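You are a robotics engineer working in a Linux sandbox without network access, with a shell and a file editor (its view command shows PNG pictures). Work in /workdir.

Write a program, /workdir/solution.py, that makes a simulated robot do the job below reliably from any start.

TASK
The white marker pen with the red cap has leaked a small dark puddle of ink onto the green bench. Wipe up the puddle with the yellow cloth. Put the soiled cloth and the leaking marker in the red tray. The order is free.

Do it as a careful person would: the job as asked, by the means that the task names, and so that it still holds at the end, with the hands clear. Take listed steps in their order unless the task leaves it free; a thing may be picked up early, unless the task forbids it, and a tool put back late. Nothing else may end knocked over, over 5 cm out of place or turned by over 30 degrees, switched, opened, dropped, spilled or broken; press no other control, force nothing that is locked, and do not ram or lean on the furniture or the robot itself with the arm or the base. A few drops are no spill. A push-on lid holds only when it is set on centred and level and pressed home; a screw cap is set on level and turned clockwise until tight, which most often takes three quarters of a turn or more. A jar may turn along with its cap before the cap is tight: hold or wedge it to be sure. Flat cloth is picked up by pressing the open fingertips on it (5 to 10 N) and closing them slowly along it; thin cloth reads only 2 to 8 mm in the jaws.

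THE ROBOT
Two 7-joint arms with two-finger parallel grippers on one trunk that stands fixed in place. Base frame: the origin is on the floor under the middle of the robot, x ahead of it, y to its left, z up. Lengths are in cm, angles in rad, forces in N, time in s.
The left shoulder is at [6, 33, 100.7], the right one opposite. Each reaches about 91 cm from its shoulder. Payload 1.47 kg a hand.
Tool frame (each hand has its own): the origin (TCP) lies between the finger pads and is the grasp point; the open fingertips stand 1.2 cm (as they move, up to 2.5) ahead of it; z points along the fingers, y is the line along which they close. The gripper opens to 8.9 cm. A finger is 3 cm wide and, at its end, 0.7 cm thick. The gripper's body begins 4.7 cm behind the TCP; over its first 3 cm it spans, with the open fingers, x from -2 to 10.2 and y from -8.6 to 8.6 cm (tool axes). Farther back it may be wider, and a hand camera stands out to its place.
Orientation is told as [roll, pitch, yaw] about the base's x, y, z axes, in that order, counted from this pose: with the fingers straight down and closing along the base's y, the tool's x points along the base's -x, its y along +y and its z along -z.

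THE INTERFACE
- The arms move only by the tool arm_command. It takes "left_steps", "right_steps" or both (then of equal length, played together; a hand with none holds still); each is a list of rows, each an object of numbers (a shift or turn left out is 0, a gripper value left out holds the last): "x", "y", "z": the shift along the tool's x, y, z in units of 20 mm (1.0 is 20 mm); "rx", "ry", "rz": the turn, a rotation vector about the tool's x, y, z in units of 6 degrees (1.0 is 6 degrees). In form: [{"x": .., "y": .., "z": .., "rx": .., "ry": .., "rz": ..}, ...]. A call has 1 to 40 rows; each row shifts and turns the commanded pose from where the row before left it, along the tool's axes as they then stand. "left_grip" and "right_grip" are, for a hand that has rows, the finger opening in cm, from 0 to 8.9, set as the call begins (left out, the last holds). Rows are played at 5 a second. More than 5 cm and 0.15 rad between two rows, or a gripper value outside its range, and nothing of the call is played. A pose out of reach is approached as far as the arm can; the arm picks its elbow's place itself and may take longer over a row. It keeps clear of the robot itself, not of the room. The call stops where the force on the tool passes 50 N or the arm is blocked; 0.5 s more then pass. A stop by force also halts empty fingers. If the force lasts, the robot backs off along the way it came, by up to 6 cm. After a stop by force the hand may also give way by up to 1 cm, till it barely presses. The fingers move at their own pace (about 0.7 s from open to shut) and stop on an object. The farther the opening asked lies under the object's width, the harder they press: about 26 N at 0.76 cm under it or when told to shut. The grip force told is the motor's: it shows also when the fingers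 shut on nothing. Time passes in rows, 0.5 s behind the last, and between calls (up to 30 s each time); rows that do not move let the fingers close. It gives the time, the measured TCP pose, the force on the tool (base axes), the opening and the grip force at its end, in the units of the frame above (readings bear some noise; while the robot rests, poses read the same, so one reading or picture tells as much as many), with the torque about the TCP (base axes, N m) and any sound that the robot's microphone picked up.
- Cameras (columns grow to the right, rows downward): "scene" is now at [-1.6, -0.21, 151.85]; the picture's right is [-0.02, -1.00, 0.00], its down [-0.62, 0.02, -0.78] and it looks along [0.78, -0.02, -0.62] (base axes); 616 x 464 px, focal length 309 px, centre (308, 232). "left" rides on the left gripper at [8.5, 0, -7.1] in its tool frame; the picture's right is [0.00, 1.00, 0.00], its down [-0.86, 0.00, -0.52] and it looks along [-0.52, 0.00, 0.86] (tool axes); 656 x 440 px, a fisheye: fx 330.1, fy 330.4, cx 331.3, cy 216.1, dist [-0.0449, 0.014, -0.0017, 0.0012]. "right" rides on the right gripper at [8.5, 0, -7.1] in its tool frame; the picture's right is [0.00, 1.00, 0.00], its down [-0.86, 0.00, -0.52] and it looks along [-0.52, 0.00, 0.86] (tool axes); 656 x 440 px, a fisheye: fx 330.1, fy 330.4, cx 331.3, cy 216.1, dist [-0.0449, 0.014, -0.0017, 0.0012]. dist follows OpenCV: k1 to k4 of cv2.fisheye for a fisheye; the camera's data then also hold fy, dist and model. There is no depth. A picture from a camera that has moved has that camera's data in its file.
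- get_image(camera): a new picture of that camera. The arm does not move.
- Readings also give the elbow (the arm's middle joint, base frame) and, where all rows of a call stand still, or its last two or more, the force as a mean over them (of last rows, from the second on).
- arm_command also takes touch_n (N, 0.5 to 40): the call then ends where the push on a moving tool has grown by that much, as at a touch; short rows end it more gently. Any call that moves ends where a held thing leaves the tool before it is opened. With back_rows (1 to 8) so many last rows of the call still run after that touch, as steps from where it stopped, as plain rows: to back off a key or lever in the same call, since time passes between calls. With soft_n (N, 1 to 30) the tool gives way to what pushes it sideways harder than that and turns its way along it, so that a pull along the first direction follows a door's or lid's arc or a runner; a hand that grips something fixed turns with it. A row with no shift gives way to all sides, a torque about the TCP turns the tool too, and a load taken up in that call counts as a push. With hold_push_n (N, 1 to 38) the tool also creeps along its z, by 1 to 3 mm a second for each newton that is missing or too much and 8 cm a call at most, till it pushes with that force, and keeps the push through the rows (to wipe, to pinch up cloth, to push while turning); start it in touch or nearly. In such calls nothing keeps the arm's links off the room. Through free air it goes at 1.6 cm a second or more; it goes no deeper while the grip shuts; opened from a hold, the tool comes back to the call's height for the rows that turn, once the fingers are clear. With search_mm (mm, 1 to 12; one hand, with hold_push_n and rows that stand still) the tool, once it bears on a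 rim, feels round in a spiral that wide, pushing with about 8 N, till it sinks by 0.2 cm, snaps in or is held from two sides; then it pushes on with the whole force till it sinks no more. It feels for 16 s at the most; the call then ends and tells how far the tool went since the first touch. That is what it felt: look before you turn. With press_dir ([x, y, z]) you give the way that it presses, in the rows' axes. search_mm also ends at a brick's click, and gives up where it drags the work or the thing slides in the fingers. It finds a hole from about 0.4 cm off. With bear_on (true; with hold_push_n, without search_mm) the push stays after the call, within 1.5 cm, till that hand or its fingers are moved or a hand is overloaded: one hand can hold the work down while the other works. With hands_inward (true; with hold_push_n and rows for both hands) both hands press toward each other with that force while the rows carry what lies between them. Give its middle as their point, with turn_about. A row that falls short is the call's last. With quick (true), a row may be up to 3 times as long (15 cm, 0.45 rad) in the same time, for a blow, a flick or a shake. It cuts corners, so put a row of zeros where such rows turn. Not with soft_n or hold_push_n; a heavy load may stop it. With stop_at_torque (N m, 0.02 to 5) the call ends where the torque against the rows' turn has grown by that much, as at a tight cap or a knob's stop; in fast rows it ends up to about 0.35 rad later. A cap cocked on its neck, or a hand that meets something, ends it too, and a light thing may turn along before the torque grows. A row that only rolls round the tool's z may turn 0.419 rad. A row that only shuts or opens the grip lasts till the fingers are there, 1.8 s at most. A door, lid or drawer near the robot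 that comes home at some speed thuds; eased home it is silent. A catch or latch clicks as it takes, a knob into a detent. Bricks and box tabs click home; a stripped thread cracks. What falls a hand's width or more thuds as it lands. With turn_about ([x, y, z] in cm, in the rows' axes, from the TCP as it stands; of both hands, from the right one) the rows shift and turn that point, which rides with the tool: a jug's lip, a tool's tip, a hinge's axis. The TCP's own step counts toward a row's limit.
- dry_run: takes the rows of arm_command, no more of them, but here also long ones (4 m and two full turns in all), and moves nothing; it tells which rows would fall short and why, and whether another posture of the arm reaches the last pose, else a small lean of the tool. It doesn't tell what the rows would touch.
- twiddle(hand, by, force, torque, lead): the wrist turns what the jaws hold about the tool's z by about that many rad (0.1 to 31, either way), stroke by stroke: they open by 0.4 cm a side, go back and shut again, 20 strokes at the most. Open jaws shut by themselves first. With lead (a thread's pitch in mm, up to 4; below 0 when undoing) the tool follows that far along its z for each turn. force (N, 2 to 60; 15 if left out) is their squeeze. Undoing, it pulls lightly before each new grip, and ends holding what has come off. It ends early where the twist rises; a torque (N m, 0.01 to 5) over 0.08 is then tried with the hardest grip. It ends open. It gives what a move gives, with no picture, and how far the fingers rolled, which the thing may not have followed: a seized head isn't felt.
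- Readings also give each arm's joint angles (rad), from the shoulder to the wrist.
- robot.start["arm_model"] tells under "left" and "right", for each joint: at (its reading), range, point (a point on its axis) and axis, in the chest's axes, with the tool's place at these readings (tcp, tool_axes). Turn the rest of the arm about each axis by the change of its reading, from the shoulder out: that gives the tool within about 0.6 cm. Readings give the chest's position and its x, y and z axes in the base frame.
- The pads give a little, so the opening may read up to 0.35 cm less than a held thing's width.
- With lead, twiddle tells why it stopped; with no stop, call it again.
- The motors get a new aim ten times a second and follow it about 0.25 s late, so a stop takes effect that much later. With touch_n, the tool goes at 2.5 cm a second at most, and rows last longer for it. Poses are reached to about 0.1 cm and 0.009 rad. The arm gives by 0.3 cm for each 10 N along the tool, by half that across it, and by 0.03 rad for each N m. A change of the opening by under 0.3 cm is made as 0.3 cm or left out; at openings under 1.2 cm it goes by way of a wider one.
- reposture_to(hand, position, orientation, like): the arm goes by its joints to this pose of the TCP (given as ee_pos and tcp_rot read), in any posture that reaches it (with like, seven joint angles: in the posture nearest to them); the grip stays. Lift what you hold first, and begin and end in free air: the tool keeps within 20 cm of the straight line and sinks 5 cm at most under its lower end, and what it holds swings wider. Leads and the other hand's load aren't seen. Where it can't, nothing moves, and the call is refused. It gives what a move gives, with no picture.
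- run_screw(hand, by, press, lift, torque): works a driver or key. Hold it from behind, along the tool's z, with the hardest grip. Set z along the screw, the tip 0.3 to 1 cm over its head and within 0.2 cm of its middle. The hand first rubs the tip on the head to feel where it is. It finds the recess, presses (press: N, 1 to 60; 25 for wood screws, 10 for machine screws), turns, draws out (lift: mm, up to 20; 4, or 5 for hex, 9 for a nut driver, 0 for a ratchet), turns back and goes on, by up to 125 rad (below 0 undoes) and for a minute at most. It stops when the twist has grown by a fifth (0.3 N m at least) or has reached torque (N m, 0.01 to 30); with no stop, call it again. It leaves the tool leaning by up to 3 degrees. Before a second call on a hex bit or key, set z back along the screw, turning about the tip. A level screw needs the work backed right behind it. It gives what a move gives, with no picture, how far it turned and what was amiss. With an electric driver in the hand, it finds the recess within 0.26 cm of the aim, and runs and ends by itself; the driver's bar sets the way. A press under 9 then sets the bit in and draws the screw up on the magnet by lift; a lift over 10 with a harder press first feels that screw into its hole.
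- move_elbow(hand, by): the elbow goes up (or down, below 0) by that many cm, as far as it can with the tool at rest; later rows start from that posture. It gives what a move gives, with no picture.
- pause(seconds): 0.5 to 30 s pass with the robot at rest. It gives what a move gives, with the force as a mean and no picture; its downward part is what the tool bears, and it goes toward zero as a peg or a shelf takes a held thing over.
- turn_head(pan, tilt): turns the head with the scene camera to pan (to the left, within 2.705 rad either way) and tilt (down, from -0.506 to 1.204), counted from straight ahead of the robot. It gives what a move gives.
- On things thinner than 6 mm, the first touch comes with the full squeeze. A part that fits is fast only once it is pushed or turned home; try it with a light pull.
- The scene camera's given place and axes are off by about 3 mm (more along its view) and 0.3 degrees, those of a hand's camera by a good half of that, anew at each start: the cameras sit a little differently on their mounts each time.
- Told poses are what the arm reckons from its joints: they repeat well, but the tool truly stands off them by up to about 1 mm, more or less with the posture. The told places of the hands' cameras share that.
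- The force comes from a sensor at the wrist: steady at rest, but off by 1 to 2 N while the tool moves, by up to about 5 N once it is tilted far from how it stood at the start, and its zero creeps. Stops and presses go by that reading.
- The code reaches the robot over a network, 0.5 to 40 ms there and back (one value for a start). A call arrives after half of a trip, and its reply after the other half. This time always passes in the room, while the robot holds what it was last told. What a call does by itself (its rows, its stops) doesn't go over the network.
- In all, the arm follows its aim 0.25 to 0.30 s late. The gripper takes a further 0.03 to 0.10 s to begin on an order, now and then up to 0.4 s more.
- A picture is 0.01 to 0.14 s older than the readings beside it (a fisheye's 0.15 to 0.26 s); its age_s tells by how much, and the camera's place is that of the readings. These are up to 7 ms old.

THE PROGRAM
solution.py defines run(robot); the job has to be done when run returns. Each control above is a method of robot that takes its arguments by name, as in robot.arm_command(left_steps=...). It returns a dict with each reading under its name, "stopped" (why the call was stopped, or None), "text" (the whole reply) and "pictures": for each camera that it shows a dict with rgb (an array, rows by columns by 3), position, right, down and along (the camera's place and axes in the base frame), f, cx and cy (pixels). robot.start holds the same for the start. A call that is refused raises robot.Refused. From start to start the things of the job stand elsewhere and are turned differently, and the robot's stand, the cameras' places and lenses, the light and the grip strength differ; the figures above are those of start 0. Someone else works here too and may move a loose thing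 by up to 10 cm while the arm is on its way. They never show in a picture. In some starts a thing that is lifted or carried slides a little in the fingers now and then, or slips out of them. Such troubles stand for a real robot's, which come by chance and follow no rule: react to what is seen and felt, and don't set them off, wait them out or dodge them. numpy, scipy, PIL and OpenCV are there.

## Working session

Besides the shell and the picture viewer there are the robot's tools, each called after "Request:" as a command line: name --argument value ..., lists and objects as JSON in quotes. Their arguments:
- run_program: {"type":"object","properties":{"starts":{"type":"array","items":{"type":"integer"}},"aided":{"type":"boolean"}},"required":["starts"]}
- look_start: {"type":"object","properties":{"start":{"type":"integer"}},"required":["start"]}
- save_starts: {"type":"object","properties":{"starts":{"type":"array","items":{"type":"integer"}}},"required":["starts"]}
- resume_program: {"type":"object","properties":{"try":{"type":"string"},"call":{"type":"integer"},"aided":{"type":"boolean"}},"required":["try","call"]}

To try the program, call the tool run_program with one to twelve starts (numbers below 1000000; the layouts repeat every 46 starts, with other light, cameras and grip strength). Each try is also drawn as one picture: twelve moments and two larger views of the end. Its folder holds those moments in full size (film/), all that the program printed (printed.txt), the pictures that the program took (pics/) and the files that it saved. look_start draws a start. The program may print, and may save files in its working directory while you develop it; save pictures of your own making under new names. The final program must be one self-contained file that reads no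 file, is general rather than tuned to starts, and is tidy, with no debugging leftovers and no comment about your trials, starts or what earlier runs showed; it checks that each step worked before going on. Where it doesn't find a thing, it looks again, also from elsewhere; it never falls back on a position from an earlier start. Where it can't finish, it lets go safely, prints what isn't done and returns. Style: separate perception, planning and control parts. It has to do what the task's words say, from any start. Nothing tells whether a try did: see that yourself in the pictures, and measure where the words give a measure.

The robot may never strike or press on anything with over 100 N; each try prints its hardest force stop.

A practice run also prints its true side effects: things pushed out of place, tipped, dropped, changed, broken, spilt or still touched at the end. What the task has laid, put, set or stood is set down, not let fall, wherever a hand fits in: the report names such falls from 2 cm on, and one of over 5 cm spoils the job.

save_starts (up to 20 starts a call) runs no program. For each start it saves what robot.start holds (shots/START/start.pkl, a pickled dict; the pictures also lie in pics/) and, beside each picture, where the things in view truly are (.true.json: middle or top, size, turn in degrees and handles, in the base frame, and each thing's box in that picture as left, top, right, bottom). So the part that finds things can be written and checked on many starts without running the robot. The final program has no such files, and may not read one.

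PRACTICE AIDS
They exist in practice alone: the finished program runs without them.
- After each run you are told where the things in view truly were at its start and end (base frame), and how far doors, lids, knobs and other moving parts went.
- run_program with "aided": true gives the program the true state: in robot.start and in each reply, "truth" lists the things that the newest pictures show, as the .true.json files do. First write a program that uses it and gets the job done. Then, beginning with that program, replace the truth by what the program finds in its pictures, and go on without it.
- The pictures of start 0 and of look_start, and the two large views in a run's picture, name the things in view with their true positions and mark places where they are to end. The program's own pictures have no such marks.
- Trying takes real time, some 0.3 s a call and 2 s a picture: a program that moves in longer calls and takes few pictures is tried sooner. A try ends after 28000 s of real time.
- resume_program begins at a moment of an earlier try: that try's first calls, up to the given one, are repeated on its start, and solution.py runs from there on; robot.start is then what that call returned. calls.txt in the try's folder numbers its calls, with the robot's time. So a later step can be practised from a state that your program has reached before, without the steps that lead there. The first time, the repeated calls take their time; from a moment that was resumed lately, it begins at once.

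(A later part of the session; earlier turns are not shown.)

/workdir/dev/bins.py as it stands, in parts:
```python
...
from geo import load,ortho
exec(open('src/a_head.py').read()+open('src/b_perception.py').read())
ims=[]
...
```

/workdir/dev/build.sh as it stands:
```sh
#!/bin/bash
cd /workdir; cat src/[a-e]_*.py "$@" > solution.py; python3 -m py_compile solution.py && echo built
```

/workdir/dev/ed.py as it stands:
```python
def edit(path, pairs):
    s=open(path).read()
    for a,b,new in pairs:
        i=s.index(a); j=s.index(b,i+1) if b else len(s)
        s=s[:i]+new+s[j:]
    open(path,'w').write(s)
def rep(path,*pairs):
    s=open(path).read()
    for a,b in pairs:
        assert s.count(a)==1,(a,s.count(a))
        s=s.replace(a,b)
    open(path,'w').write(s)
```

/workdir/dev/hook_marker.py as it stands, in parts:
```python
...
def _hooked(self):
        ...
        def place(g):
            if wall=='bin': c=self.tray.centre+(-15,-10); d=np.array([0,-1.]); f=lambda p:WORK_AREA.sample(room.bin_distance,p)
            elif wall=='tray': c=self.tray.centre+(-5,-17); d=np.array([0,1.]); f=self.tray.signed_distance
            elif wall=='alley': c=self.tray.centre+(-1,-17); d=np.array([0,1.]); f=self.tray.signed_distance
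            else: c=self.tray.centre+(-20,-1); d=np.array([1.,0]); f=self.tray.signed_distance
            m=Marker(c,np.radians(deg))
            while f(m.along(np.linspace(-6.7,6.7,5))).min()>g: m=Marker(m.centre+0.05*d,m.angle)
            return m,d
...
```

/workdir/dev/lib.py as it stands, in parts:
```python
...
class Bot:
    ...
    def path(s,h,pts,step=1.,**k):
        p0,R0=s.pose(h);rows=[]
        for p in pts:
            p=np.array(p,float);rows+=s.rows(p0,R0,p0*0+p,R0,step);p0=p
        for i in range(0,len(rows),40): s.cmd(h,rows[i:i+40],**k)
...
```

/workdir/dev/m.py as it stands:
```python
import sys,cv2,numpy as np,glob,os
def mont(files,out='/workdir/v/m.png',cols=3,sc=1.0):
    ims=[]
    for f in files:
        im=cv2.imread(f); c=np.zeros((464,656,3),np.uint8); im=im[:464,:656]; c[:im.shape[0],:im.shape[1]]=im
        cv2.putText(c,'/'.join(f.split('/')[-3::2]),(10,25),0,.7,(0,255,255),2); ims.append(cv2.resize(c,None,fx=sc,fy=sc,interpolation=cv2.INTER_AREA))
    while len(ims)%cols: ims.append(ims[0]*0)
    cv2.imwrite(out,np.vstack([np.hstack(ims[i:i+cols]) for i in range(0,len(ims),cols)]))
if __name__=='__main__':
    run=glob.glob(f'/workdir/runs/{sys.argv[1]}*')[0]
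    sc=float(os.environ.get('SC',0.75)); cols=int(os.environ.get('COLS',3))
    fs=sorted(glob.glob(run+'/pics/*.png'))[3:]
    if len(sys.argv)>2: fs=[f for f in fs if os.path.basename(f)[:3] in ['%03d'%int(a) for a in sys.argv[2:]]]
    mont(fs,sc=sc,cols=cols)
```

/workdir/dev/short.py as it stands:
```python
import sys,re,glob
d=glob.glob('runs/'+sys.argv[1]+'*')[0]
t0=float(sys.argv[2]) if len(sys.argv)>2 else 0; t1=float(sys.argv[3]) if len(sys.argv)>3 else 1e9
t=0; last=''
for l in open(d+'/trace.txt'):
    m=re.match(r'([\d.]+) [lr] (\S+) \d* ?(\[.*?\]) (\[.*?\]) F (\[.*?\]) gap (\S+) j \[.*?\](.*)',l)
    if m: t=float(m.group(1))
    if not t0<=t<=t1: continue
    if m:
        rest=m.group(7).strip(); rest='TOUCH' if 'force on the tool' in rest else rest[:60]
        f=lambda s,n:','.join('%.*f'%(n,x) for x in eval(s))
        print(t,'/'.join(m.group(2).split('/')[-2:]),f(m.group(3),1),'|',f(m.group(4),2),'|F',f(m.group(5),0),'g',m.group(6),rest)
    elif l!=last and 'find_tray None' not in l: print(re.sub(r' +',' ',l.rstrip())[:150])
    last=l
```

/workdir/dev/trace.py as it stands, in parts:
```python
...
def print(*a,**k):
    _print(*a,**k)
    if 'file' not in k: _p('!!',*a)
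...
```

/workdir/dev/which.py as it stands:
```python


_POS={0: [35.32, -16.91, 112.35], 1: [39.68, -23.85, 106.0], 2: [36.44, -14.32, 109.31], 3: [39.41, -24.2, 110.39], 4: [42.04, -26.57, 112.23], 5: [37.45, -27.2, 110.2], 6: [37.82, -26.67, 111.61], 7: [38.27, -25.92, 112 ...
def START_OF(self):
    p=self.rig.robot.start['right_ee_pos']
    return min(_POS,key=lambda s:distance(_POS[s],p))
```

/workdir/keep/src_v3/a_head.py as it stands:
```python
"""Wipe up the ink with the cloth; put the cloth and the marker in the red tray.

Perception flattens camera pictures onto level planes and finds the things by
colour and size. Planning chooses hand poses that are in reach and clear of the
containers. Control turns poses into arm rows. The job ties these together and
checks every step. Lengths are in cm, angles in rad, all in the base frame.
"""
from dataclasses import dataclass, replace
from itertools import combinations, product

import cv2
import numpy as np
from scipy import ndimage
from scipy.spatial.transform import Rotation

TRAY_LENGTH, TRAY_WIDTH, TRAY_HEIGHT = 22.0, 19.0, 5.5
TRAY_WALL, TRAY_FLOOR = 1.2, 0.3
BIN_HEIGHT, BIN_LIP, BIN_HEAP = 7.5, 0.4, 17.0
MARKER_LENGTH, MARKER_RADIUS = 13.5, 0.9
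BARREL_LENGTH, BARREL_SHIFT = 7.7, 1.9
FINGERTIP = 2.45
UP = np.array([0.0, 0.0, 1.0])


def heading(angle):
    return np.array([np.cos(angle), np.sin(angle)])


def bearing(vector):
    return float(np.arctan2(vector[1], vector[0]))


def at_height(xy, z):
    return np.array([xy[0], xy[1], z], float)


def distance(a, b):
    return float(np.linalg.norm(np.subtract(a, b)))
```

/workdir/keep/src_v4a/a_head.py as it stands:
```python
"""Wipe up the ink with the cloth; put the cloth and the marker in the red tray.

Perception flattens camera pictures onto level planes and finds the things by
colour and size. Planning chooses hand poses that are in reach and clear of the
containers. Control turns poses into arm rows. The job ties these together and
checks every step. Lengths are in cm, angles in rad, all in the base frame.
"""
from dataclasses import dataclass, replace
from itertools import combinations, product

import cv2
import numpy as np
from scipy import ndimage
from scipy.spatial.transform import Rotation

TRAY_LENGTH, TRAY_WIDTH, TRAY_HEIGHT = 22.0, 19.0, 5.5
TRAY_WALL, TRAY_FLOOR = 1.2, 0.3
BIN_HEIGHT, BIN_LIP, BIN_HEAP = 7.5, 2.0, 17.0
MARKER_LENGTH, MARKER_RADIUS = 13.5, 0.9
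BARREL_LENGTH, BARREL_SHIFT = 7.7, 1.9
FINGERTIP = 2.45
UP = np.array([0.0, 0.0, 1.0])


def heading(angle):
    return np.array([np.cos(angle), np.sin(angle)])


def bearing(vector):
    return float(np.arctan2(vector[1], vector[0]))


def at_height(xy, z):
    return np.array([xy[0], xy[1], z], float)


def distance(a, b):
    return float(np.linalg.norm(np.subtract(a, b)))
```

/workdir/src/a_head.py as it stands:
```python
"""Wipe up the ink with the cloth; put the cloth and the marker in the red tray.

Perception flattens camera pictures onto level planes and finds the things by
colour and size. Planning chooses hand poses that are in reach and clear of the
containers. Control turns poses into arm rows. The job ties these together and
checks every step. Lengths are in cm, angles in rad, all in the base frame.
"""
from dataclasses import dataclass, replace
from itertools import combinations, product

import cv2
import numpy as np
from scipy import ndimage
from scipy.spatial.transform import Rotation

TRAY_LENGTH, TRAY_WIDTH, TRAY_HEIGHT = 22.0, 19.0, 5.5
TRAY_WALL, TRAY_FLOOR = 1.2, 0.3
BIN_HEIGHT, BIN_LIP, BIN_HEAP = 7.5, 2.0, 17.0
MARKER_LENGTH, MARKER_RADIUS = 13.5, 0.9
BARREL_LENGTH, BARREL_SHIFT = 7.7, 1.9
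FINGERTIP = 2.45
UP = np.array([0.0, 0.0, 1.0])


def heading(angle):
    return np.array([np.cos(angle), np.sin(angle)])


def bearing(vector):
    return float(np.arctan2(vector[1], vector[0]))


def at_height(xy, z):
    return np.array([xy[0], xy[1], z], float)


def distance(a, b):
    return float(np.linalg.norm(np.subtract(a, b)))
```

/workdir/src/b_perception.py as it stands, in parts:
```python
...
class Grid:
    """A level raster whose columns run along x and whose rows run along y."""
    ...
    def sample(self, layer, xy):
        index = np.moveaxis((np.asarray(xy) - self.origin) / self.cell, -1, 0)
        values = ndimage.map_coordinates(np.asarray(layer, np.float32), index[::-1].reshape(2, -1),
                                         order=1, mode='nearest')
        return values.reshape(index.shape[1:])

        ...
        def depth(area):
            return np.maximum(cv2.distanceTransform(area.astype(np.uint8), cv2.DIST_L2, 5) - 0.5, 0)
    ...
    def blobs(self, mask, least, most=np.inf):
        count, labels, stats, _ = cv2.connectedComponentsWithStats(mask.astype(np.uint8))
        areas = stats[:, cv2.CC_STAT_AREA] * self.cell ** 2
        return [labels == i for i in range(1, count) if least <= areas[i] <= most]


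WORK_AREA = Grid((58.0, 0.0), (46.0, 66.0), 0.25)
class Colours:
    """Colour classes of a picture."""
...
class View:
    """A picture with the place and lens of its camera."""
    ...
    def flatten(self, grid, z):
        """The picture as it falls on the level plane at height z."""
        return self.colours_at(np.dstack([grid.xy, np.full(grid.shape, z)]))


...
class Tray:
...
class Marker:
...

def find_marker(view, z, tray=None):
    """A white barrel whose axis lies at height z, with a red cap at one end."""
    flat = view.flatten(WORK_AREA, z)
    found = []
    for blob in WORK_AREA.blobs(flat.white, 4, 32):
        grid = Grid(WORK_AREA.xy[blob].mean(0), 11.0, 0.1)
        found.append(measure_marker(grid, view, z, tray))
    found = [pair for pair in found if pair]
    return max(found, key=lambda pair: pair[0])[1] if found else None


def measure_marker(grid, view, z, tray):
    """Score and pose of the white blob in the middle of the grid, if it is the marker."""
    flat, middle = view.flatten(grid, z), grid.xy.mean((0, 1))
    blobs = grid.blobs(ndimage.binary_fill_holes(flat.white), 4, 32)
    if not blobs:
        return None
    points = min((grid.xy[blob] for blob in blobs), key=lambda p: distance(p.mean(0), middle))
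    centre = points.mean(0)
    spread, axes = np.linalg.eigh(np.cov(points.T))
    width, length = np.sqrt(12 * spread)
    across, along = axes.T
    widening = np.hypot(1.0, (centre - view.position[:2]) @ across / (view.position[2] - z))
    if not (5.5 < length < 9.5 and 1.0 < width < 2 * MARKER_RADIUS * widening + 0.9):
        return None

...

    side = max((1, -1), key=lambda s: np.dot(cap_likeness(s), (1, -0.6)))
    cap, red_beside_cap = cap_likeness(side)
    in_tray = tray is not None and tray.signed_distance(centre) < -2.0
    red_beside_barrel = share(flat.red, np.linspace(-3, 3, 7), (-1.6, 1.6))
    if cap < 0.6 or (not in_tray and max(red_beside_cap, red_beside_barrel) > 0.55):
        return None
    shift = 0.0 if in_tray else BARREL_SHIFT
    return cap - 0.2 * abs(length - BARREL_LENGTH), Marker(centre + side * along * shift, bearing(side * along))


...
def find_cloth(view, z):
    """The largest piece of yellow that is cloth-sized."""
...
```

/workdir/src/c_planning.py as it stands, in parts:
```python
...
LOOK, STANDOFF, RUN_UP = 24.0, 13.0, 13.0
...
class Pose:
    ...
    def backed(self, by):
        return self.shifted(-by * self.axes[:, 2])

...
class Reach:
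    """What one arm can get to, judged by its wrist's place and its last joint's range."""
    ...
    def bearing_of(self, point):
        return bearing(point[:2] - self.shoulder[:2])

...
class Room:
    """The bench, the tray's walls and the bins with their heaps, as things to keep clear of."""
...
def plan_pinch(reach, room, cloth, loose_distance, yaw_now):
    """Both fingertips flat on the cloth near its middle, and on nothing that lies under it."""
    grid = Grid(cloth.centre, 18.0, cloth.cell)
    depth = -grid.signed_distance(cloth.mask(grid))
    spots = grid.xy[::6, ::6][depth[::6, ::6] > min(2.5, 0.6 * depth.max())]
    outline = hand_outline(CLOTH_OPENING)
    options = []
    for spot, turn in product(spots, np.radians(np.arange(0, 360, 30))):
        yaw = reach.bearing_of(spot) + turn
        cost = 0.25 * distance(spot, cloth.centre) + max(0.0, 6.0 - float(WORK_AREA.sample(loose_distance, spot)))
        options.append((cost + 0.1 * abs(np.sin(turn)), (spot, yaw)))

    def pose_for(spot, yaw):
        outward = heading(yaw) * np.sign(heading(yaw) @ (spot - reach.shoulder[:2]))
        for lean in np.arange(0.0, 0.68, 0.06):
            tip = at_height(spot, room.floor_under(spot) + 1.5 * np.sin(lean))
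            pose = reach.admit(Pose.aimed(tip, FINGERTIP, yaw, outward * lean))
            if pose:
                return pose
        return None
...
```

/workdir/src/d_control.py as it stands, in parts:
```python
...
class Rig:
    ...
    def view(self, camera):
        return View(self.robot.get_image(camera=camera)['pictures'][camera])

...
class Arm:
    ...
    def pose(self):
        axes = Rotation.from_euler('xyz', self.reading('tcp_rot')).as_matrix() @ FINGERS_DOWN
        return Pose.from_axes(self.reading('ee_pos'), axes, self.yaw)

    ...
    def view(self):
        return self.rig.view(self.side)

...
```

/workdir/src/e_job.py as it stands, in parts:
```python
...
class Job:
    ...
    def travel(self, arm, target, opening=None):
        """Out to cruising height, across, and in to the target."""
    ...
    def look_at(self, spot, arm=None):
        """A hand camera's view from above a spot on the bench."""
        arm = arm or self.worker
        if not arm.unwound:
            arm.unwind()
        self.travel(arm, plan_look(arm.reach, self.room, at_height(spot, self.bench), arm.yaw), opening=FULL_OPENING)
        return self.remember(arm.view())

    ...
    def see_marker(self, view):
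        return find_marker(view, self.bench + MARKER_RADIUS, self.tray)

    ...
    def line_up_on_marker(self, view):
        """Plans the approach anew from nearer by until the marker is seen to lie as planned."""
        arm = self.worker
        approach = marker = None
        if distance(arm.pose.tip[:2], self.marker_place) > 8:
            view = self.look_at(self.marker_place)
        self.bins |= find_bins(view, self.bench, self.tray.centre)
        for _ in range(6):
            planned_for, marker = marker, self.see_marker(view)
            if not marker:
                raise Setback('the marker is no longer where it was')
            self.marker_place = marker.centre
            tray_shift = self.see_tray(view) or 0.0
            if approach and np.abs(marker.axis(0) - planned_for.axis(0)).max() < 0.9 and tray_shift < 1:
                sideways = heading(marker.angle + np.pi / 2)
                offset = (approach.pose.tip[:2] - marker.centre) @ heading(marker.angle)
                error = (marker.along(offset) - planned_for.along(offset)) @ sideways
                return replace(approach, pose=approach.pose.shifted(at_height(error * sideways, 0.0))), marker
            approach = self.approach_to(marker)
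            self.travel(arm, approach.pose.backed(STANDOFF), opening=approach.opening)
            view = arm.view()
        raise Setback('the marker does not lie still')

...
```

View /workdir/v/m.png

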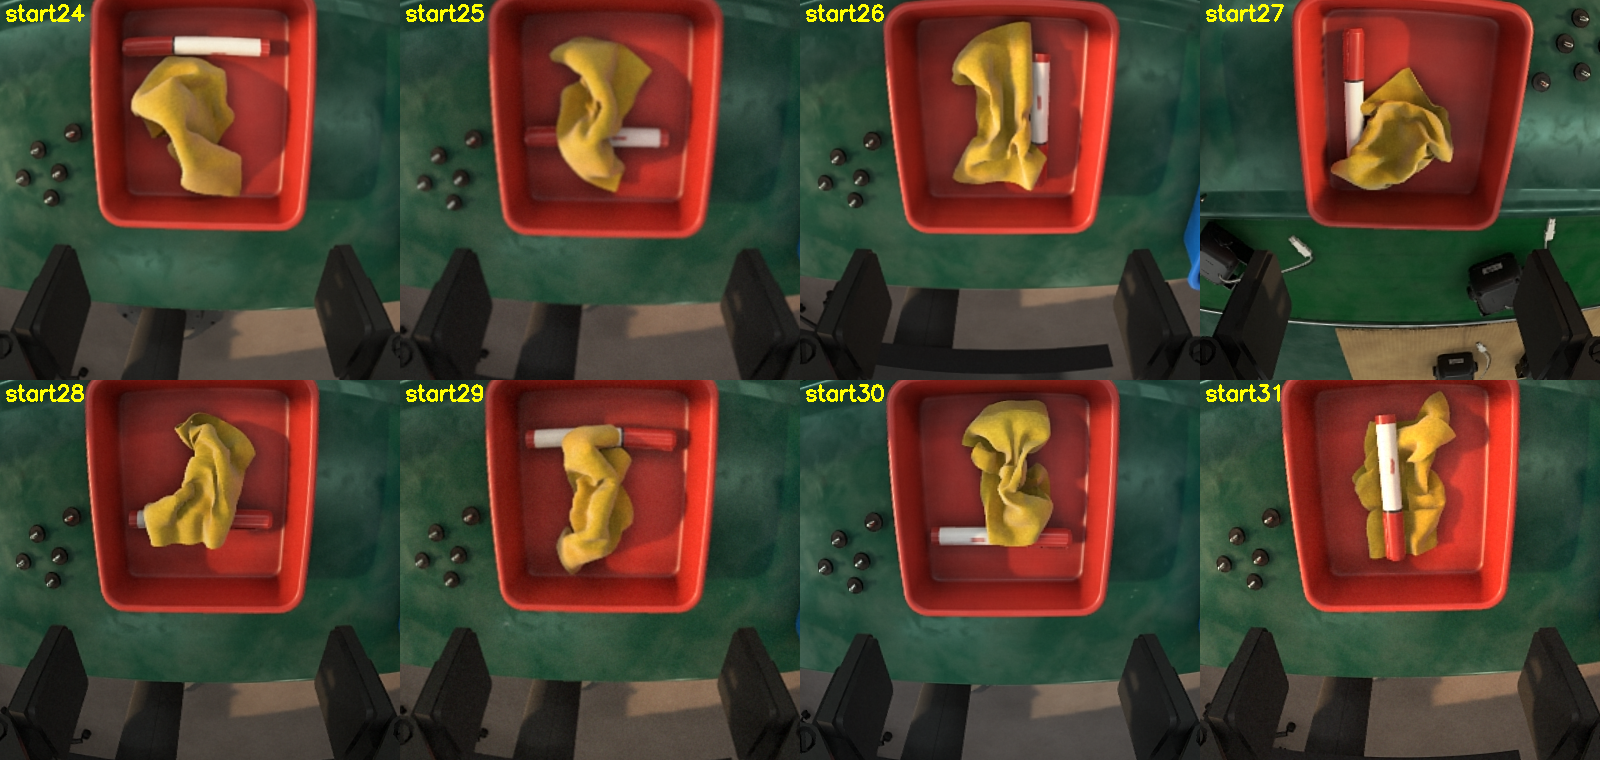

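```bash
cd /workdir; cat > dev/pl.py <<'E'
import glob,json,numpy as np,cv2
def load(f):
    d=json.load(open(f.replace('.png','.json'))); d['rgb']=np.ascontiguousarray(cv2.imread(f)[:,:,::-1]); return d
exec(''.join(open(f).read() for f in sorted(glob.glob('/workdir/src/[a-e]_*.py'))))
E
python3 - <<'E'
import sys; sys.path.insert(0,'dev')
from pl import *
ims=[]
for f in sorted(glob.glob('runs/017_start24/pics/*right.png'))[:14]:
    v=View(load(f)); m=find_marker(v,76.95)
    print(f[-13:],v.position.round(1),m)
    if m is None and len(ims)<2 and v.position[2]<102:
        flat=v.flatten(WORK_AREA,76.95)
        for b in WORK_AREA.blobs(flat.white,2,90):
            p=WORK_AREA.xy[b]; print('  ',p.mean(0),len(p)/16,np.sqrt(12*np.linalg.eigvalsh(np.cov(p.T))))
        c=Colours(v.rgb,np.ones(v.rgb.shape[:2],bool)); im=v.rgb.copy(); im[c.white]=(255,0,255)
        ims.append(np.hstack([v.rgb,im]))
cv2.imwrite('v/m.png',np.vstack(ims)[:,:,::-1])
E
```

```text
000_right.png [ 38.2 -31.2 110.6] Marker(centre=array([ 61.2920225 , -30.50965672]), angle=-0.1763778397392286)
007_right.png [ 55.4 -17.7 107.7] Marker(centre=array([ 61.10464805, -30.47219494]), angle=-0.18796238503049037)
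015_right.png [ 52.9 -28.  107.3] Marker(centre=array([ 61.17441373, -30.58621264]), angle=-0.18124503982594303)
020_right.png [ 69.4 -32.2  98.8] Marker(centre=array([ 60.8866268 , -30.44123115]), angle=-0.1775344470673997)
030_right.png [ 69.2 -31.9 107.2] Marker(centre=array([ 62.18293006, -24.83240177]), angle=0.16452311731321365)
033_right.png [ 70.4 -23.5  98.7] Marker(centre=array([ 62.11652794, -24.77029799]), angle=0.16961090301937554)
041_right.png [ 70.5 -23.3  85.7] Marker(centre=array([ 61.0185919 , -24.83064764]), angle=0.1714654079334479)
047_right.png [ 70.3 -23.3 107.3] Marker(centre=array([ 61.05814105, -24.80638202]), angle=0.16403602902128828)
051_right.png [ 69.3 -23.4  98.6] None
   [ 47.56355932 -39.84322034] 3.6875 [0.53845321 9.43527976]
   [ 55.39460784 -25.73284314] 25.5 [ 4.48686368 17.8092179 ]
   [55.175   -2.21875] 2.5 [1.02959682 2.7233018 ]
   [63.31631833  4.20900322] 38.875 [ 3.2047324  13.26379906]
   [35.88034188 23.04059829] 14.625 [2.27152901 7.44793747]
054_right.png [ 69.3 -23.3 107.3] Marker(centre=array([ 61.03369857, -24.78428706]), angle=0.1503114200804941)
058_right.png [ 69.4 -23.4  98.7] None
   [ 47.82462687 -43.0858209 ] 8.375 [ 0.64220793 18.87669689]
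   [ 54.74090909 -35.32272727] 3.4375 [0.46772545 9.90336748]
   [ 54.19905462 -25.7762605 ] 29.75 [ 4.77054165 20.30646274]
   [ 41.28472222 -27.99305556] 4.5 [1.28076298 4.19918092]
   [54.91083916 -1.94230769] 8.9375 [1.8263793 6.4997199]
   [63.32517986  4.43453237] 43.4375 [ 3.51638195 13.50419388]
   [36.13150685 23.05410959] 22.8125 [3.00539171 8.79168126]
061_right.png [ 69.3 -23.4 107.2] Marker(centre=array([ 61.01348641, -24.78742582]), angle=0.15232416501177506)
065_right.png [ 69.4 -23.5  98.7] Marker(centre=array([ 61.05912078, -24.76447071]), angle=0.16180099601375805)
072_right.png [ 69.3 -23.4  85.7] Marker(centre=array([ 60.02394793, -24.80228028]), angle=0.1563763708371615)
```

View /workdir/v/m.png

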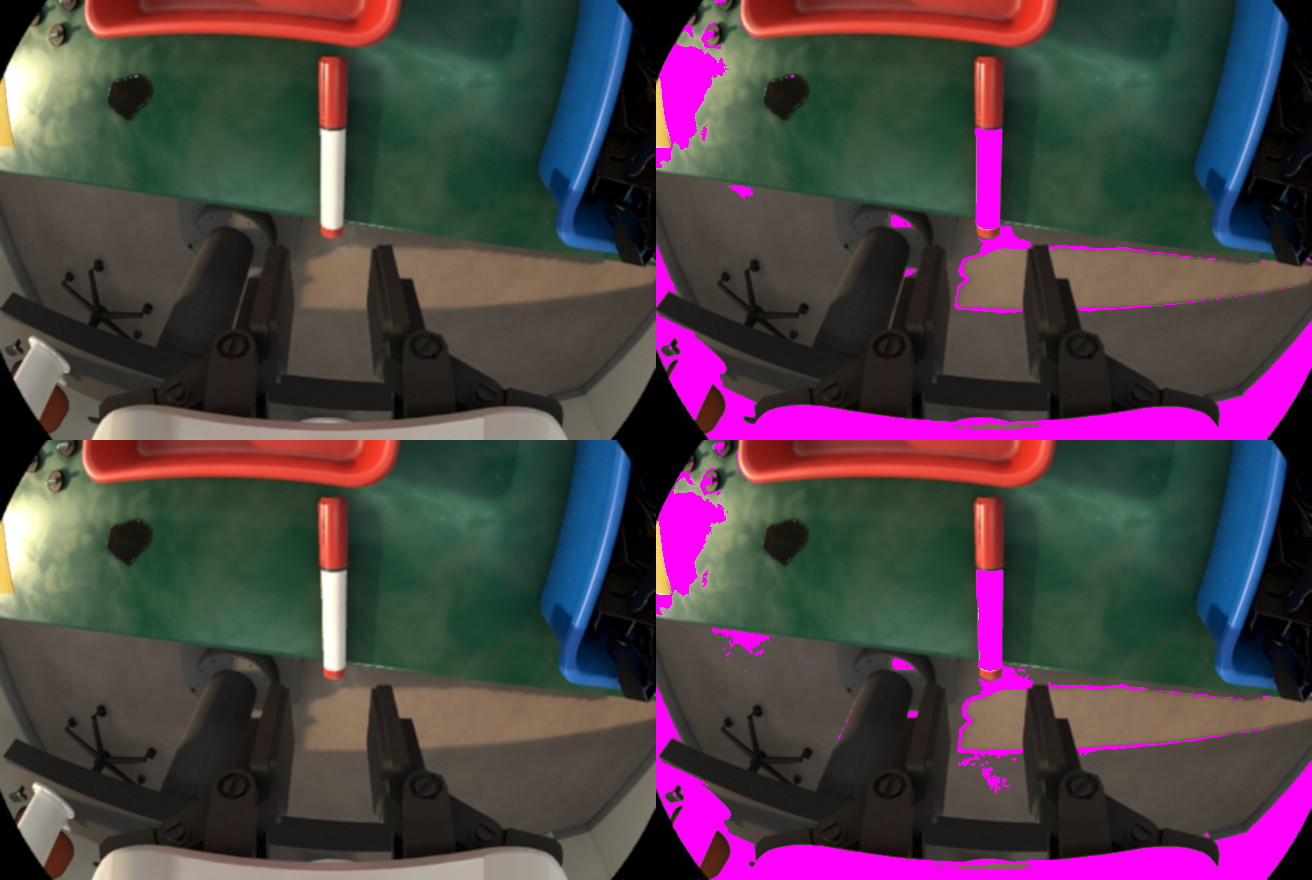

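```bash
cd /workdir; cp src/b_perception.py /tmp/b_old.py; python3 - <<'E'
import sys; sys.path.insert(0,'dev')
from ed import *
edit('src/b_perception.py',[
("def find_marker(view","    points = min((grid.xy[blob]",'''def find_marker(view, z, tray=None):
    """A white barrel whose axis lies at height z, with a red cap at one end."""
    flat = view.flatten(WORK_AREA, z)
    found = []
    for level in (90, 125, 160, 195, 230):
        for blob in WORK_AREA.blobs(flat.white & (flat.value > level), 4, 32):
            grid = Grid(WORK_AREA.xy[blob].mean(0), 11.0, 0.1)
            found.append(measure_marker(grid, view, z, level, tray))
    return max(filter(None, found), key=lambda pair: pair[0], default=(0, None))[1]


def measure_marker(grid, view, z, level, tray):
    """Score and pose of the white blob of this brightness in the middle of the grid, if it is the marker."""
    flat, middle = view.flatten(grid, z), grid.xy.mean((0, 1))
    blobs = grid.blobs(ndimage.binary_fill_holes(flat.white & (flat.value > level)), 4, 32)
    if not blobs:
        return None
'''),
])
rep('src/b_perception.py',
("    return cap - 0.2 * abs(length - BARREL_LENGTH), Marker(","    misfit = abs(length - BARREL_LENGTH) + 2 * abs(width - 2 * MARKER_RADIUS * widening) + level / 200\n    return cap - 0.2 * misfit, Marker("))
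E
cat > dev/tm.py <<'E'
import sys,re,time; sys.path.insert(0,'dev')
import pl
from pl import *
old={}; exec(open('src/a_head.py').read()+open('/tmp/b_old.py').read(),old)
res={'old':[],'new':[]}
for d in sorted(glob.glob('runs/01[1237]_*')):
    s=int(d.split('start')[1])%46
    tr=[t for f in glob.glob(f'shots/{s}/pics/*.true.json') for t in json.load(open(f))['things'] if t['name']=='marker pen']
    if not tr: continue
    c=np.array(tr[0]['centre'][:2]); a=np.radians(tr[0]['yaw'])
    for f in sorted(glob.glob(d+'/pics/*.png')):
        if 'left' in f or int(f.split('/')[-1][:3])>22: continue
        p=load(f); v=View(p)
        if v.position[2]<92: continue
        for k,fn in (('old',old['find_marker']),('new',find_marker)):
            t0=time.time(); m=fn(v,76.9); dt=time.time()-t0
            kind='scene' if 'scene' in f else 'near' if v.position[2]<102 else 'far'
            if m is None: res[k].append((kind,np.nan,np.nan,np.nan,dt,f)); continue
            e=m.centre-c
            res[k].append((kind,e@heading(a+np.pi/2),e@heading(a),np.degrees((m.angle-a+np.pi/2)%np.pi-np.pi/2),dt,f))
for k in res:
    for kind in ('scene','far','near'):
        r=np.array([x[1:5] for x in res[k] if x[0]==kind]); ok=~np.isnan(r[:,0]); q=np.abs(r[ok])
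        print(k,kind,len(r),'found',ok.sum(),'median',np.median(q,0).round(2),'p95',np.percentile(q,95,0).round(2),'max',q.max(0).round(2))
for o,n in zip(res['old'],res['new']):
    if np.isnan(o[1])!=np.isnan(n[1]) or abs(n[1])>0.6 or abs(n[3])>4: print(n[5],np.round(o[1:4],1),np.round(n[1:4],1))
E
python3 dev/tm.py
```

```text
old scene 26 found 23 median [0.26 0.43 1.15 0.05] p95 [0.84 2.38 2.5  0.06] max [0.9  2.47 3.03 0.06]
old far 79 found 78 median [0.2  0.2  0.37 0.04] p95 [0.54 1.08 1.41 0.05] max [0.8  1.17 8.22 0.06]
old near 26 found 25 median [0.17 0.29 0.28 0.03] p95 [0.37 0.48 0.65 0.05] max [0.41 0.58 0.71 0.05]
new scene 26 found 24 median [0.31 0.48 0.99 0.11] p95 [0.86 2.29 2.44 0.17] max [0.91 2.42 2.66 0.17]
new far 79 found 79 median [0.2  0.19 0.33 0.07] p95 [0.54 0.91 1.4  0.11] max [0.8  1.11 8.22 0.12]
new near 26 found 25 median [0.17 0.29 0.28 0.06] p95 [0.37 0.48 0.65 0.12] max [0.41 0.58 0.71 0.13]
runs/011_start12/pics/005_right.png [ 0.6 -0.   0.3] [ 0.6 -0.   0.3]
runs/011_start26/pics/000_scene.png [-0.8 -2.5  0.9] [-0.8 -2.4  0.8]
runs/011_start9/pics/000_scene.png [ 0.8  0.3 -0.8] [ 0.9  0.4 -0.6]
runs/012_start1/pics/000_scene.png [-0.9 -1.3 -3. ] [-0.9 -1.3 -2.4]
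runs/012_start14/pics/006_right.png [0.6 0.2 0.4] [0.6 0.2 0.4]
runs/012_start20/pics/000_scene.png [ 0.8 -1.6 -0.2] [ 0.8 -1.6  0. ]
runs/013_start23/pics/000_right.png [nan nan nan] [ 0.2  0.2 -0.7]
runs/013_start23/pics/000_scene.png [nan nan nan] [ 0.4  0.8 -1.6]
runs/017_start26/pics/000_scene.png [-0.8 -2.5  0.9] [-0.8 -2.4  0.8]
runs/017_start31/pics/015_right.png [ 0.7 -0.3 -1.5] [ 0.7 -0.3 -1.5]
runs/017_start31/pics/018_right.png [ 0.8 -0.1 -8.2] [ 0.8 -0.1 -8.2]
```

```bash
cd /workdir; cat >> dev/tm.py <<'E'
from m import mont
bad=[n[5] for n in res['new'] if np.isnan(n[1]) or abs(n[3])>4]
print(bad); mont(bad,cols=2)
E
python3 dev/tm.py | tail -1; python3 dev/short.py 017_start31 | grep -E "HOOK|find_marker|plan_marker" 
```

```text
['runs/012_start0/pics/000_scene.png', 'runs/012_start2/pics/000_scene.png', 'runs/017_start31/pics/018_right.png', 'runs/017_start31/pics/021_right.png']
 > find_marker [ 64.73 -39.85] 171.0
HOOK 7
 > find_marker [ 64.78 -39.88] 172.5
 > find_marker [ 64.85 -39.77] 172.5
 > find_marker [ 64.85 -39.77] 172.5
 > plan_marker_grasp [ 64.52 -39.26 79.15] yaw -186 lean [ 8. -13.] stroke None
 > find_marker [ 64.98 -39.7 ] 172.6
 > find_marker_shift 0.0
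 > plan_marker_placing [ 74.43 -20.63 79.68] yaw -181 lean [10. 4.]
 > find_marker_shift 0.0
 > find_marker [ 76.7 -20.71] -177.6
```

View /workdir/v/m.png

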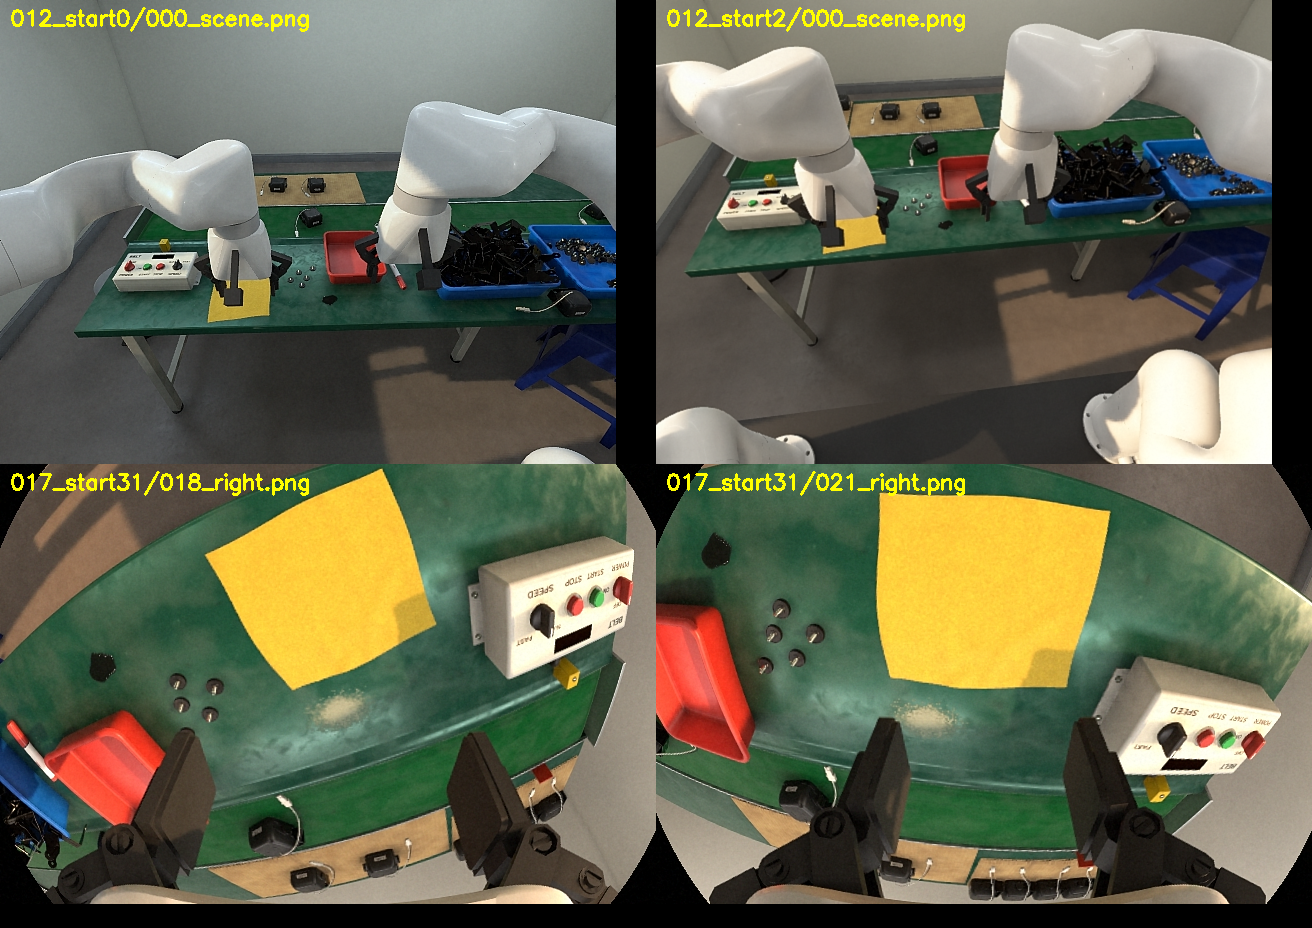

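```bash
cd /workdir; python3 - <<'E'
import sys; sys.path.insert(0,'dev')
from ed import *
rep('src/e_job.py',
('''            self.travel(arm, approach.pose.backed(STANDOFF), opening=approach.opening)
            view = arm.view()
''','''            standoff = approach.pose.backed(STANDOFF)
            self.travel(arm, standoff, opening=approach.opening)
            view = arm.view()
            if not self.see_marker(view):
                view = self.look_at(self.marker_place)
                self.travel(arm, standoff, opening=approach.opening)
'''))
E
python3 dev/short.py 017_start27 | cut -c1-130 | awk '/^HOOK/{f=1} f' | grep -v 'find_tray' | head -70; ls runs/017_start27/pics/*.png | tail -16 | xargs -n1 basename | tr '\n' ' '
```

```text
HOOK 3
118.3 dangle/move 60.3,-8.0,97.8 | 0.00,-0.01,-0.11 |F 0,0,0 g 0.23 
119.9 _half/_drop 60.4,-8.1,97.8 | 0.00,-0.00,-0.11 |F 0,-0,-0 g 3.04 
121.7 _half/_drop 60.4,-8.1,97.8 | 0.00,-0.00,-0.11 |F 0,0,0 g 0.0 
HOOK END
 > plan_cloth_placing [ 70.07 -11.23 80.77] yaw 0 lean [0. 0.]
123.3 dangle/move 70.0,-11.2,98.0 | 0.01,-0.04,0.00 |F 0,0,0 g 0.0 
!! use_and_stow_cloth: the cloth slipped out of the right hand
125.2 travel/move 52.6,-16.1,99.9 | -0.00,-0.01,-0.00 |F 0,0,0 g 8.87 
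 > find_cloth [60.98 -7.24] area 112.500
 > find_cloth [58.11 -8.72] area 77.250
 > plan_pinch None
 > plan_free_spot [52.5 13.5]
130.5 travel/move 26.0,-61.0,108.6 | -0.00,0.01,-1.45 |F 0,0,0 g 8.87 
132.1 l reposture_to [49.98, 24.86, 108.67] [0.0, 0.002, 0.323] [0.323, -0.106, -0.131, 1.813, -0.012, 1.433, -2.625] None
 > plan_pinch None
!! use_and_stow_cloth: no clear pinch on the cloth
136.0 travel/move 26.1,61.3,108.7 | -0.01,0.00,1.45 |F 1,0,0 g 8.87 
136.8 travel/move 26.0,61.1,108.7 | 0.00,0.00,1.45 |F 0,0,0 g 8.87 
139.3 r reposture_to [50.05, -25.06, 108.68] [-0.002, 0.002, -0.323] [0.291, -0.103, -0.106, 1.812, -0.01, 1.436, -2.632] None
142.3 travel/move 60.9,-7.2,100.1 | 0.00,0.00,-1.56 |F 0,0,0 g 8.87 
 > find_cloth [ 59.13 -10.25] area 92.250
 > find_cloth [59.41 -8.3 ] area 63.875
 > plan_pinch None
 > plan_free_spot [ 51. -13.5]
148.8 travel/move 26.1,-60.9,108.9 | -0.00,-0.00,-1.45 |F 0,0,0 g 8.87 
150.9 l reposture_to [49.95, 25.13, 108.65] [-0.002, 0.004, 0.323] [0.314, -0.108, -0.129, 1.815, -0.01, 1.435, -2.632] None
 > plan_pinch None
!! use_and_stow_cloth: no clear pinch on the cloth
154.7 travel/move 26.1,61.1,108.7 | 0.00,-0.00,1.45 |F 0,0,-0 g 8.87 
156.1 r reposture_to [50.1, -24.71, 108.74] [-0.007, 0.003, -0.316] [0.337, -0.096, -0.14, 1.799, -0.017, 1.443, -2.625] None
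158.7 travel/move 59.1,-10.6,100.2 | 0.01,-0.00,-0.32 |F 0,-0,-0 g 8.87 
160.3 travel/move 59.2,-10.2,99.9 | -0.00,0.00,-0.32 |F 0,0,0 g 8.87 
 > find_cloth [60.12 -8.71] area 99.188
 > find_cloth [58.59 -8.47] area 68.375
 > plan_pinch [57.12 -7.21 78.47] yaw -3 lean [ 0. -0.]
163.0 travel/move 57.1,-7.2,97.0 | -0.00,-0.00,-0.05 |F 0,0,0 g 5.97 
163.9 travel/move 57.2,-7.2,95.5 | -0.00,0.00,-0.07 |F 0,0,0 g 5.97 
 > find_cloth [60.6 -8.75] area 109.188
165.4 pick_up_cloth/move 57.2,-7.2,83.0 | 0.00,0.00,-0.05 |F 0,0,0 g 5.97 
168.2 pick_up_cloth/feel 57.1,-7.1,78.5 | -0.00,0.00,-0.06 |F 0,0,2 g 6.0 TOUCH
169.3 pick_up_cloth/feel 57.2,-7.1,78.5 | -0.00,0.00,-0.06 |F 0,0,1 g 6.0 TOUCH
170.7 fetch_cloth/pick_up_cloth 57.2,-7.1,78.3 | -0.01,-0.00,-0.06 |F -1,-0,6 g 6.03 
171.8 pick_up_cloth/set_opening 57.3,-7.3,78.5 | -0.01,-0.00,-0.06 |F -1,-3,8 g 5.13 
173.2 pick_up_cloth/set_opening 57.4,-7.4,78.6 | -0.01,-0.01,-0.06 |F 0,-3,7 g 4.03 
174.4 pick_up_cloth/set_opening 57.3,-7.4,78.7 | -0.01,-0.01,-0.05 |F 1,-4,7 g 2.93 
175.6 pick_up_cloth/set_opening 57.3,-7.4,78.7 | -0.00,-0.00,-0.06 |F 0,-4,7 g 2.0 
176.8 pick_up_cloth/set_opening 57.3,-7.4,78.8 | 0.00,-0.01,-0.06 |F 0,-3,7 g 1.16 
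177.9 pick_up_cloth/set_opening 57.3,-7.3,78.8 | 0.00,-0.01,-0.05 |F -1,-3,8 g 0.52 
180.7 dangle/move 57.3,-7.2,101.6 | 0.00,0.00,-0.05 |F 0,-0,0 g 0.41 
 > plan_cloth_placing [ 70.07 -11.23 80.77] yaw 0 lean [0. 0.]
182.5 dangle/move 69.8,-11.2,101.9 | 0.04,-0.12,-0.00 |F 0,0,0 g 0.41 
186.1 lay_cloth_in_tray/move 70.1,-11.3,85.8 | 0.00,0.00,-0.00 |F 0,-0,0 g 0.41 
188.9 lay_cloth_in_tray/feel 70.0,-11.2,80.7 | 0.00,0.00,-0.00 |F 0,0,0 g 0.41 
190.3 release/set_opening 69.9,-11.2,80.7 | 0.00,0.00,0.00 |F 0,0,0 g 4.99 
191.3 lay_cloth_in_tray/release 69.9,-11.2,80.7 | 0.00,0.00,0.00 |F 0,0,0 g 4.99 
193.6 lay_cloth_in_tray/move 69.9,-11.2,92.7 | 0.00,0.00,0.00 |F 0,0,0 g 4.99 
194.6 travel/move 69.0,-11.5,97.0 | 0.00,0.00,0.00 |F 0,-0,0 g 4.99 
195.9 travel/move 69.5,-12.4,100.0 | 0.01,-0.04,0.00 |F 0,0,0 g 8.87 
 > find_cloth [ 74.09 -12.73] area 90.562
 > find_cloth [ 71.81 -12.66] area 62.438
 > find_marker [ 70.77 -16.73] 177.2
!! done
033_right.png 034_scene.png 043_right.png 045_right.png 047_right.png 051_right.png 068_right.png 069_scene.png 084_right.png 092_right.png 101_right.png 110_right.png 113_right.png 128_right.png 129_scene.png 138_right.png 
```

```bash
cd /workdir; COLS=2 SC=1 python3 dev/m.py 017_start27 92 101 110 113
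```

```text
(no output)
```

View /workdir/v/m.png

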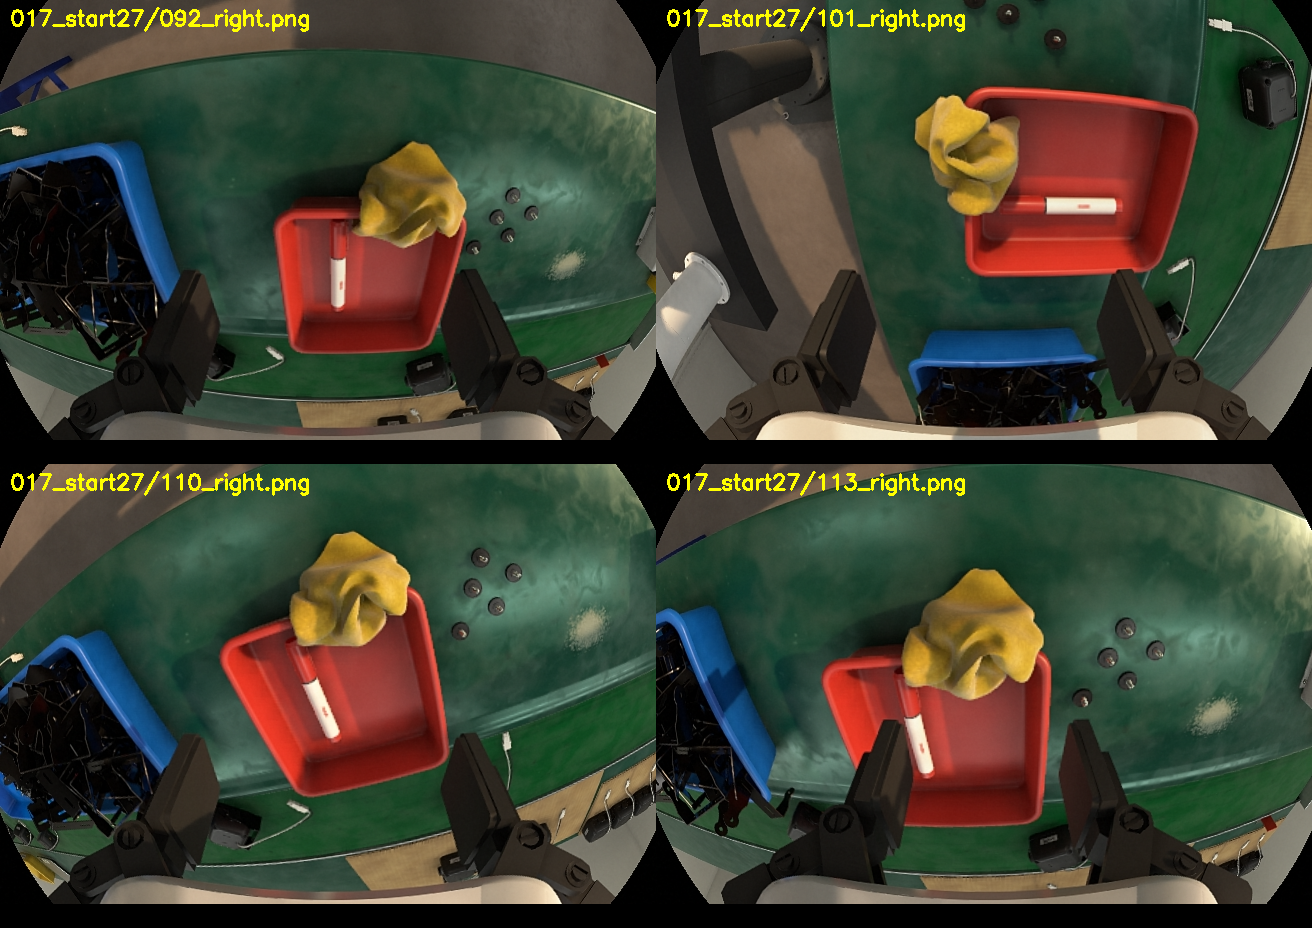

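```bash
cd /workdir; python3 - <<'E'
import sys; sys.path.insert(0,'dev')
from ed import *
rep('src/c_planning.py',
('''    spots = grid.xy[::6, ::6][depth[::6, ::6] > min(2.5, 0.6 * depth.max())]
''','''    spots = grid.xy[::4, ::4][depth[::4, ::4] > 0.7]
'''),
('''    for spot, turn in product(spots, np.radians(np.arange(0, 360, 30))):
        yaw = reach.bearing_of(spot) + turn
        cost = 0.25 * distance(spot, cloth.centre) + max(0.0, 6.0 - float(WORK_AREA.sample(loose_distance, spot)))
        options.append((cost + 0.1 * abs(np.sin(turn)), (spot, yaw)))
''','''    for spot, inside, free in zip(spots, grid.sample(depth, spots), WORK_AREA.sample(loose_distance, spots)):
        cost = 0.25 * distance(spot, cloth.centre) + 2 * max(0.0, 2.5 - inside) + max(0.0, 6.0 - free)
        options += [(cost + 0.1 * abs(np.sin(turn)), (spot, reach.bearing_of(spot) + turn))
                    for turn in np.radians(np.arange(0, 360, 30))]
'''))
E
python3 - <<'E'
import sys,pickle,time; sys.path.insert(0,'dev')
from pl import *
st=pickle.load(open('shots/27/start.pkl','rb')); r=Reach('right',st)
room=Room(76.0,Tray(np.array([70.,-12.]),0.),np.zeros(WORK_AREA.shape,bool))
for n in (92,101,110,113):
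    v=View(load(f'runs/017_start27/pics/{n:03d}_right.png')); c=find_cloth(v,76.3); t0=time.time()
    p=plan_pinch(r,room,c,np.full(WORK_AREA.shape,50.),0.0); print(c.centre,p and (p.tip,p.yaw,p.lean),time.time()-t0)
for s in (8,24,26,30):
    st=pickle.load(open(f'shots/{s}/start.pkl','rb')); r=Reach('right',st)
    c=max(filter(None,(find_cloth(View(p),76.3) for p in st['pictures'].values())),key=lambda c:c.area); t0=time.time()
    p=plan_pinch(r,room,c,np.full(WORK_AREA.shape,50.),0.0); print(c.centre,p and (p.tip,p.yaw,p.lean),time.time()-t0)
E
```

```text
[60.99362528 -7.24113082] (array([55.99362528, -7.24113082, 76.        ]), np.float64(-0.04798927891570337), array([ 0., -0.])) 0.3168802261352539
[ 59.13642519 -10.24559919] (array([56.13642519, -7.24559919, 76.        ]), np.float64(-0.049219901533640475), array([ 0., -0.])) 0.194138765335083
[60.12641866 -8.71106557] (array([56.12641866, -7.71106557, 76.        ]), np.float64(-0.05651420012868669), array([ 0., -0.])) 0.2386302947998047
[60.60608224 -8.74771559] (array([55.60608224, -7.74771559, 76.        ]), np.float64(-0.052892584143221344), array([ 0., -0.])) 0.3233945369720459
[66.52124424 19.37230415] (array([66.52124424, 19.37230415, 76.61164068]), np.float64(-2.4281575568258056), array([0.31756968, 0.27486269])) 0.7410016059875488
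[66.54210815 19.75497808] (array([66.54210815, 19.75497808, 76.61164068]), np.float64(-2.4248185177204395), array([0.31665014, 0.27592153])) 0.7198538780212402
[56.6247133  14.10622133] (array([56.6247133 , 14.10622133, 76.        ]), np.float64(0.2259189632885451), array([0., 0.])) 0.03457975387573242
[61.55097225 14.62828016] (array([61.55097225, 14.62828016, 76.17956831]), np.float64(0.18517885130793477), array([0.1179484 , 0.02209468])) 0.07698535919189453
```

```bash
cd /workdir; sed -i "s/if wall=='bin': c=self.tray.centre+(-15,-10)/if wall=='bin': c=self.tray.centre+(-14,-10)/" dev/hook_marker.py; dev/build.sh dev/trace.py dev/which.py dev/hook_marker.py
```

```text
built
```

Request:
run_program --starts '[10,22,3,15]' --aided true

```text
start 10: the program ran to its end; ended at 141 s after 74 calls; force stops 0; side effects: none; picture: runs/018_start10/film.png
truly, at the start (base frame, cm): cleaning cloth middle [66.8, 19.8, 76.1], its own corners [[56.7, 27.8, 76.1], [58.7, 10.2, 76.1], [76.3, 12.0, 76.1], [74.4, 29.6, 76.1]], 100% lying open; reject tray middle [80.0, -17.0, 78.7], turned 0.0 degrees; marker pen middle [59.1, -22.6, 76.9], turned 103.0 degrees; lamp bracket middle [65.4, -49.9, 89.6], turned 83.0 degrees; lamp bracket middle [67.2, -45.6, 84.6], turned 112.0 degrees; lamp bracket middle [68.2, -48.1, 90.0], turned 85.0 degrees; lamp bracket middle [65.6, -46.2, 83.1], turned -26.0 degrees; lamp bracket middle [65.5, -48.9, 84.1], turned -45.0 degrees; lamp bracket middle [69.6, -45.7, 87.4], turned -99.0 degrees; lamp bracket middle [66.5, -53.4, 86.0], turned -24.0 degrees; thumb screw middle [69.8, 0.5, 76.8], turned -10.0 degrees; lamp bracket middle [70.8, -46.9, 84.1], turned 6.0 degrees; lamp bracket middle [65.4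, -53.8, 85.3], turned -117.0 degrees
truly, at the end (base frame, cm):

start 22: the program ran to its end; ended at 166 s after 91 calls; force stops 0; side effects: none; picture: runs/018_start22/film.png
truly, at the start (base frame, cm): 
truly, at the end (base frame, cm):

start 3: the program ran to its end; ended at 137 s after 75 calls; force stops 0; side effects: none; picture: runs/018_start3/film.png
truly, at the start (base frame, cm): 
truly, at the end (base frame, cm):

start 15: the program ran to its end; ended at 196 s after 108 calls; force stops 0; side effects: none; picture: runs/018_start15/film.png
truly, at the start (base frame, cm): 
truly, at the end (base frame, cm): 
stow_marker: the marker met something above the tray's floor
```

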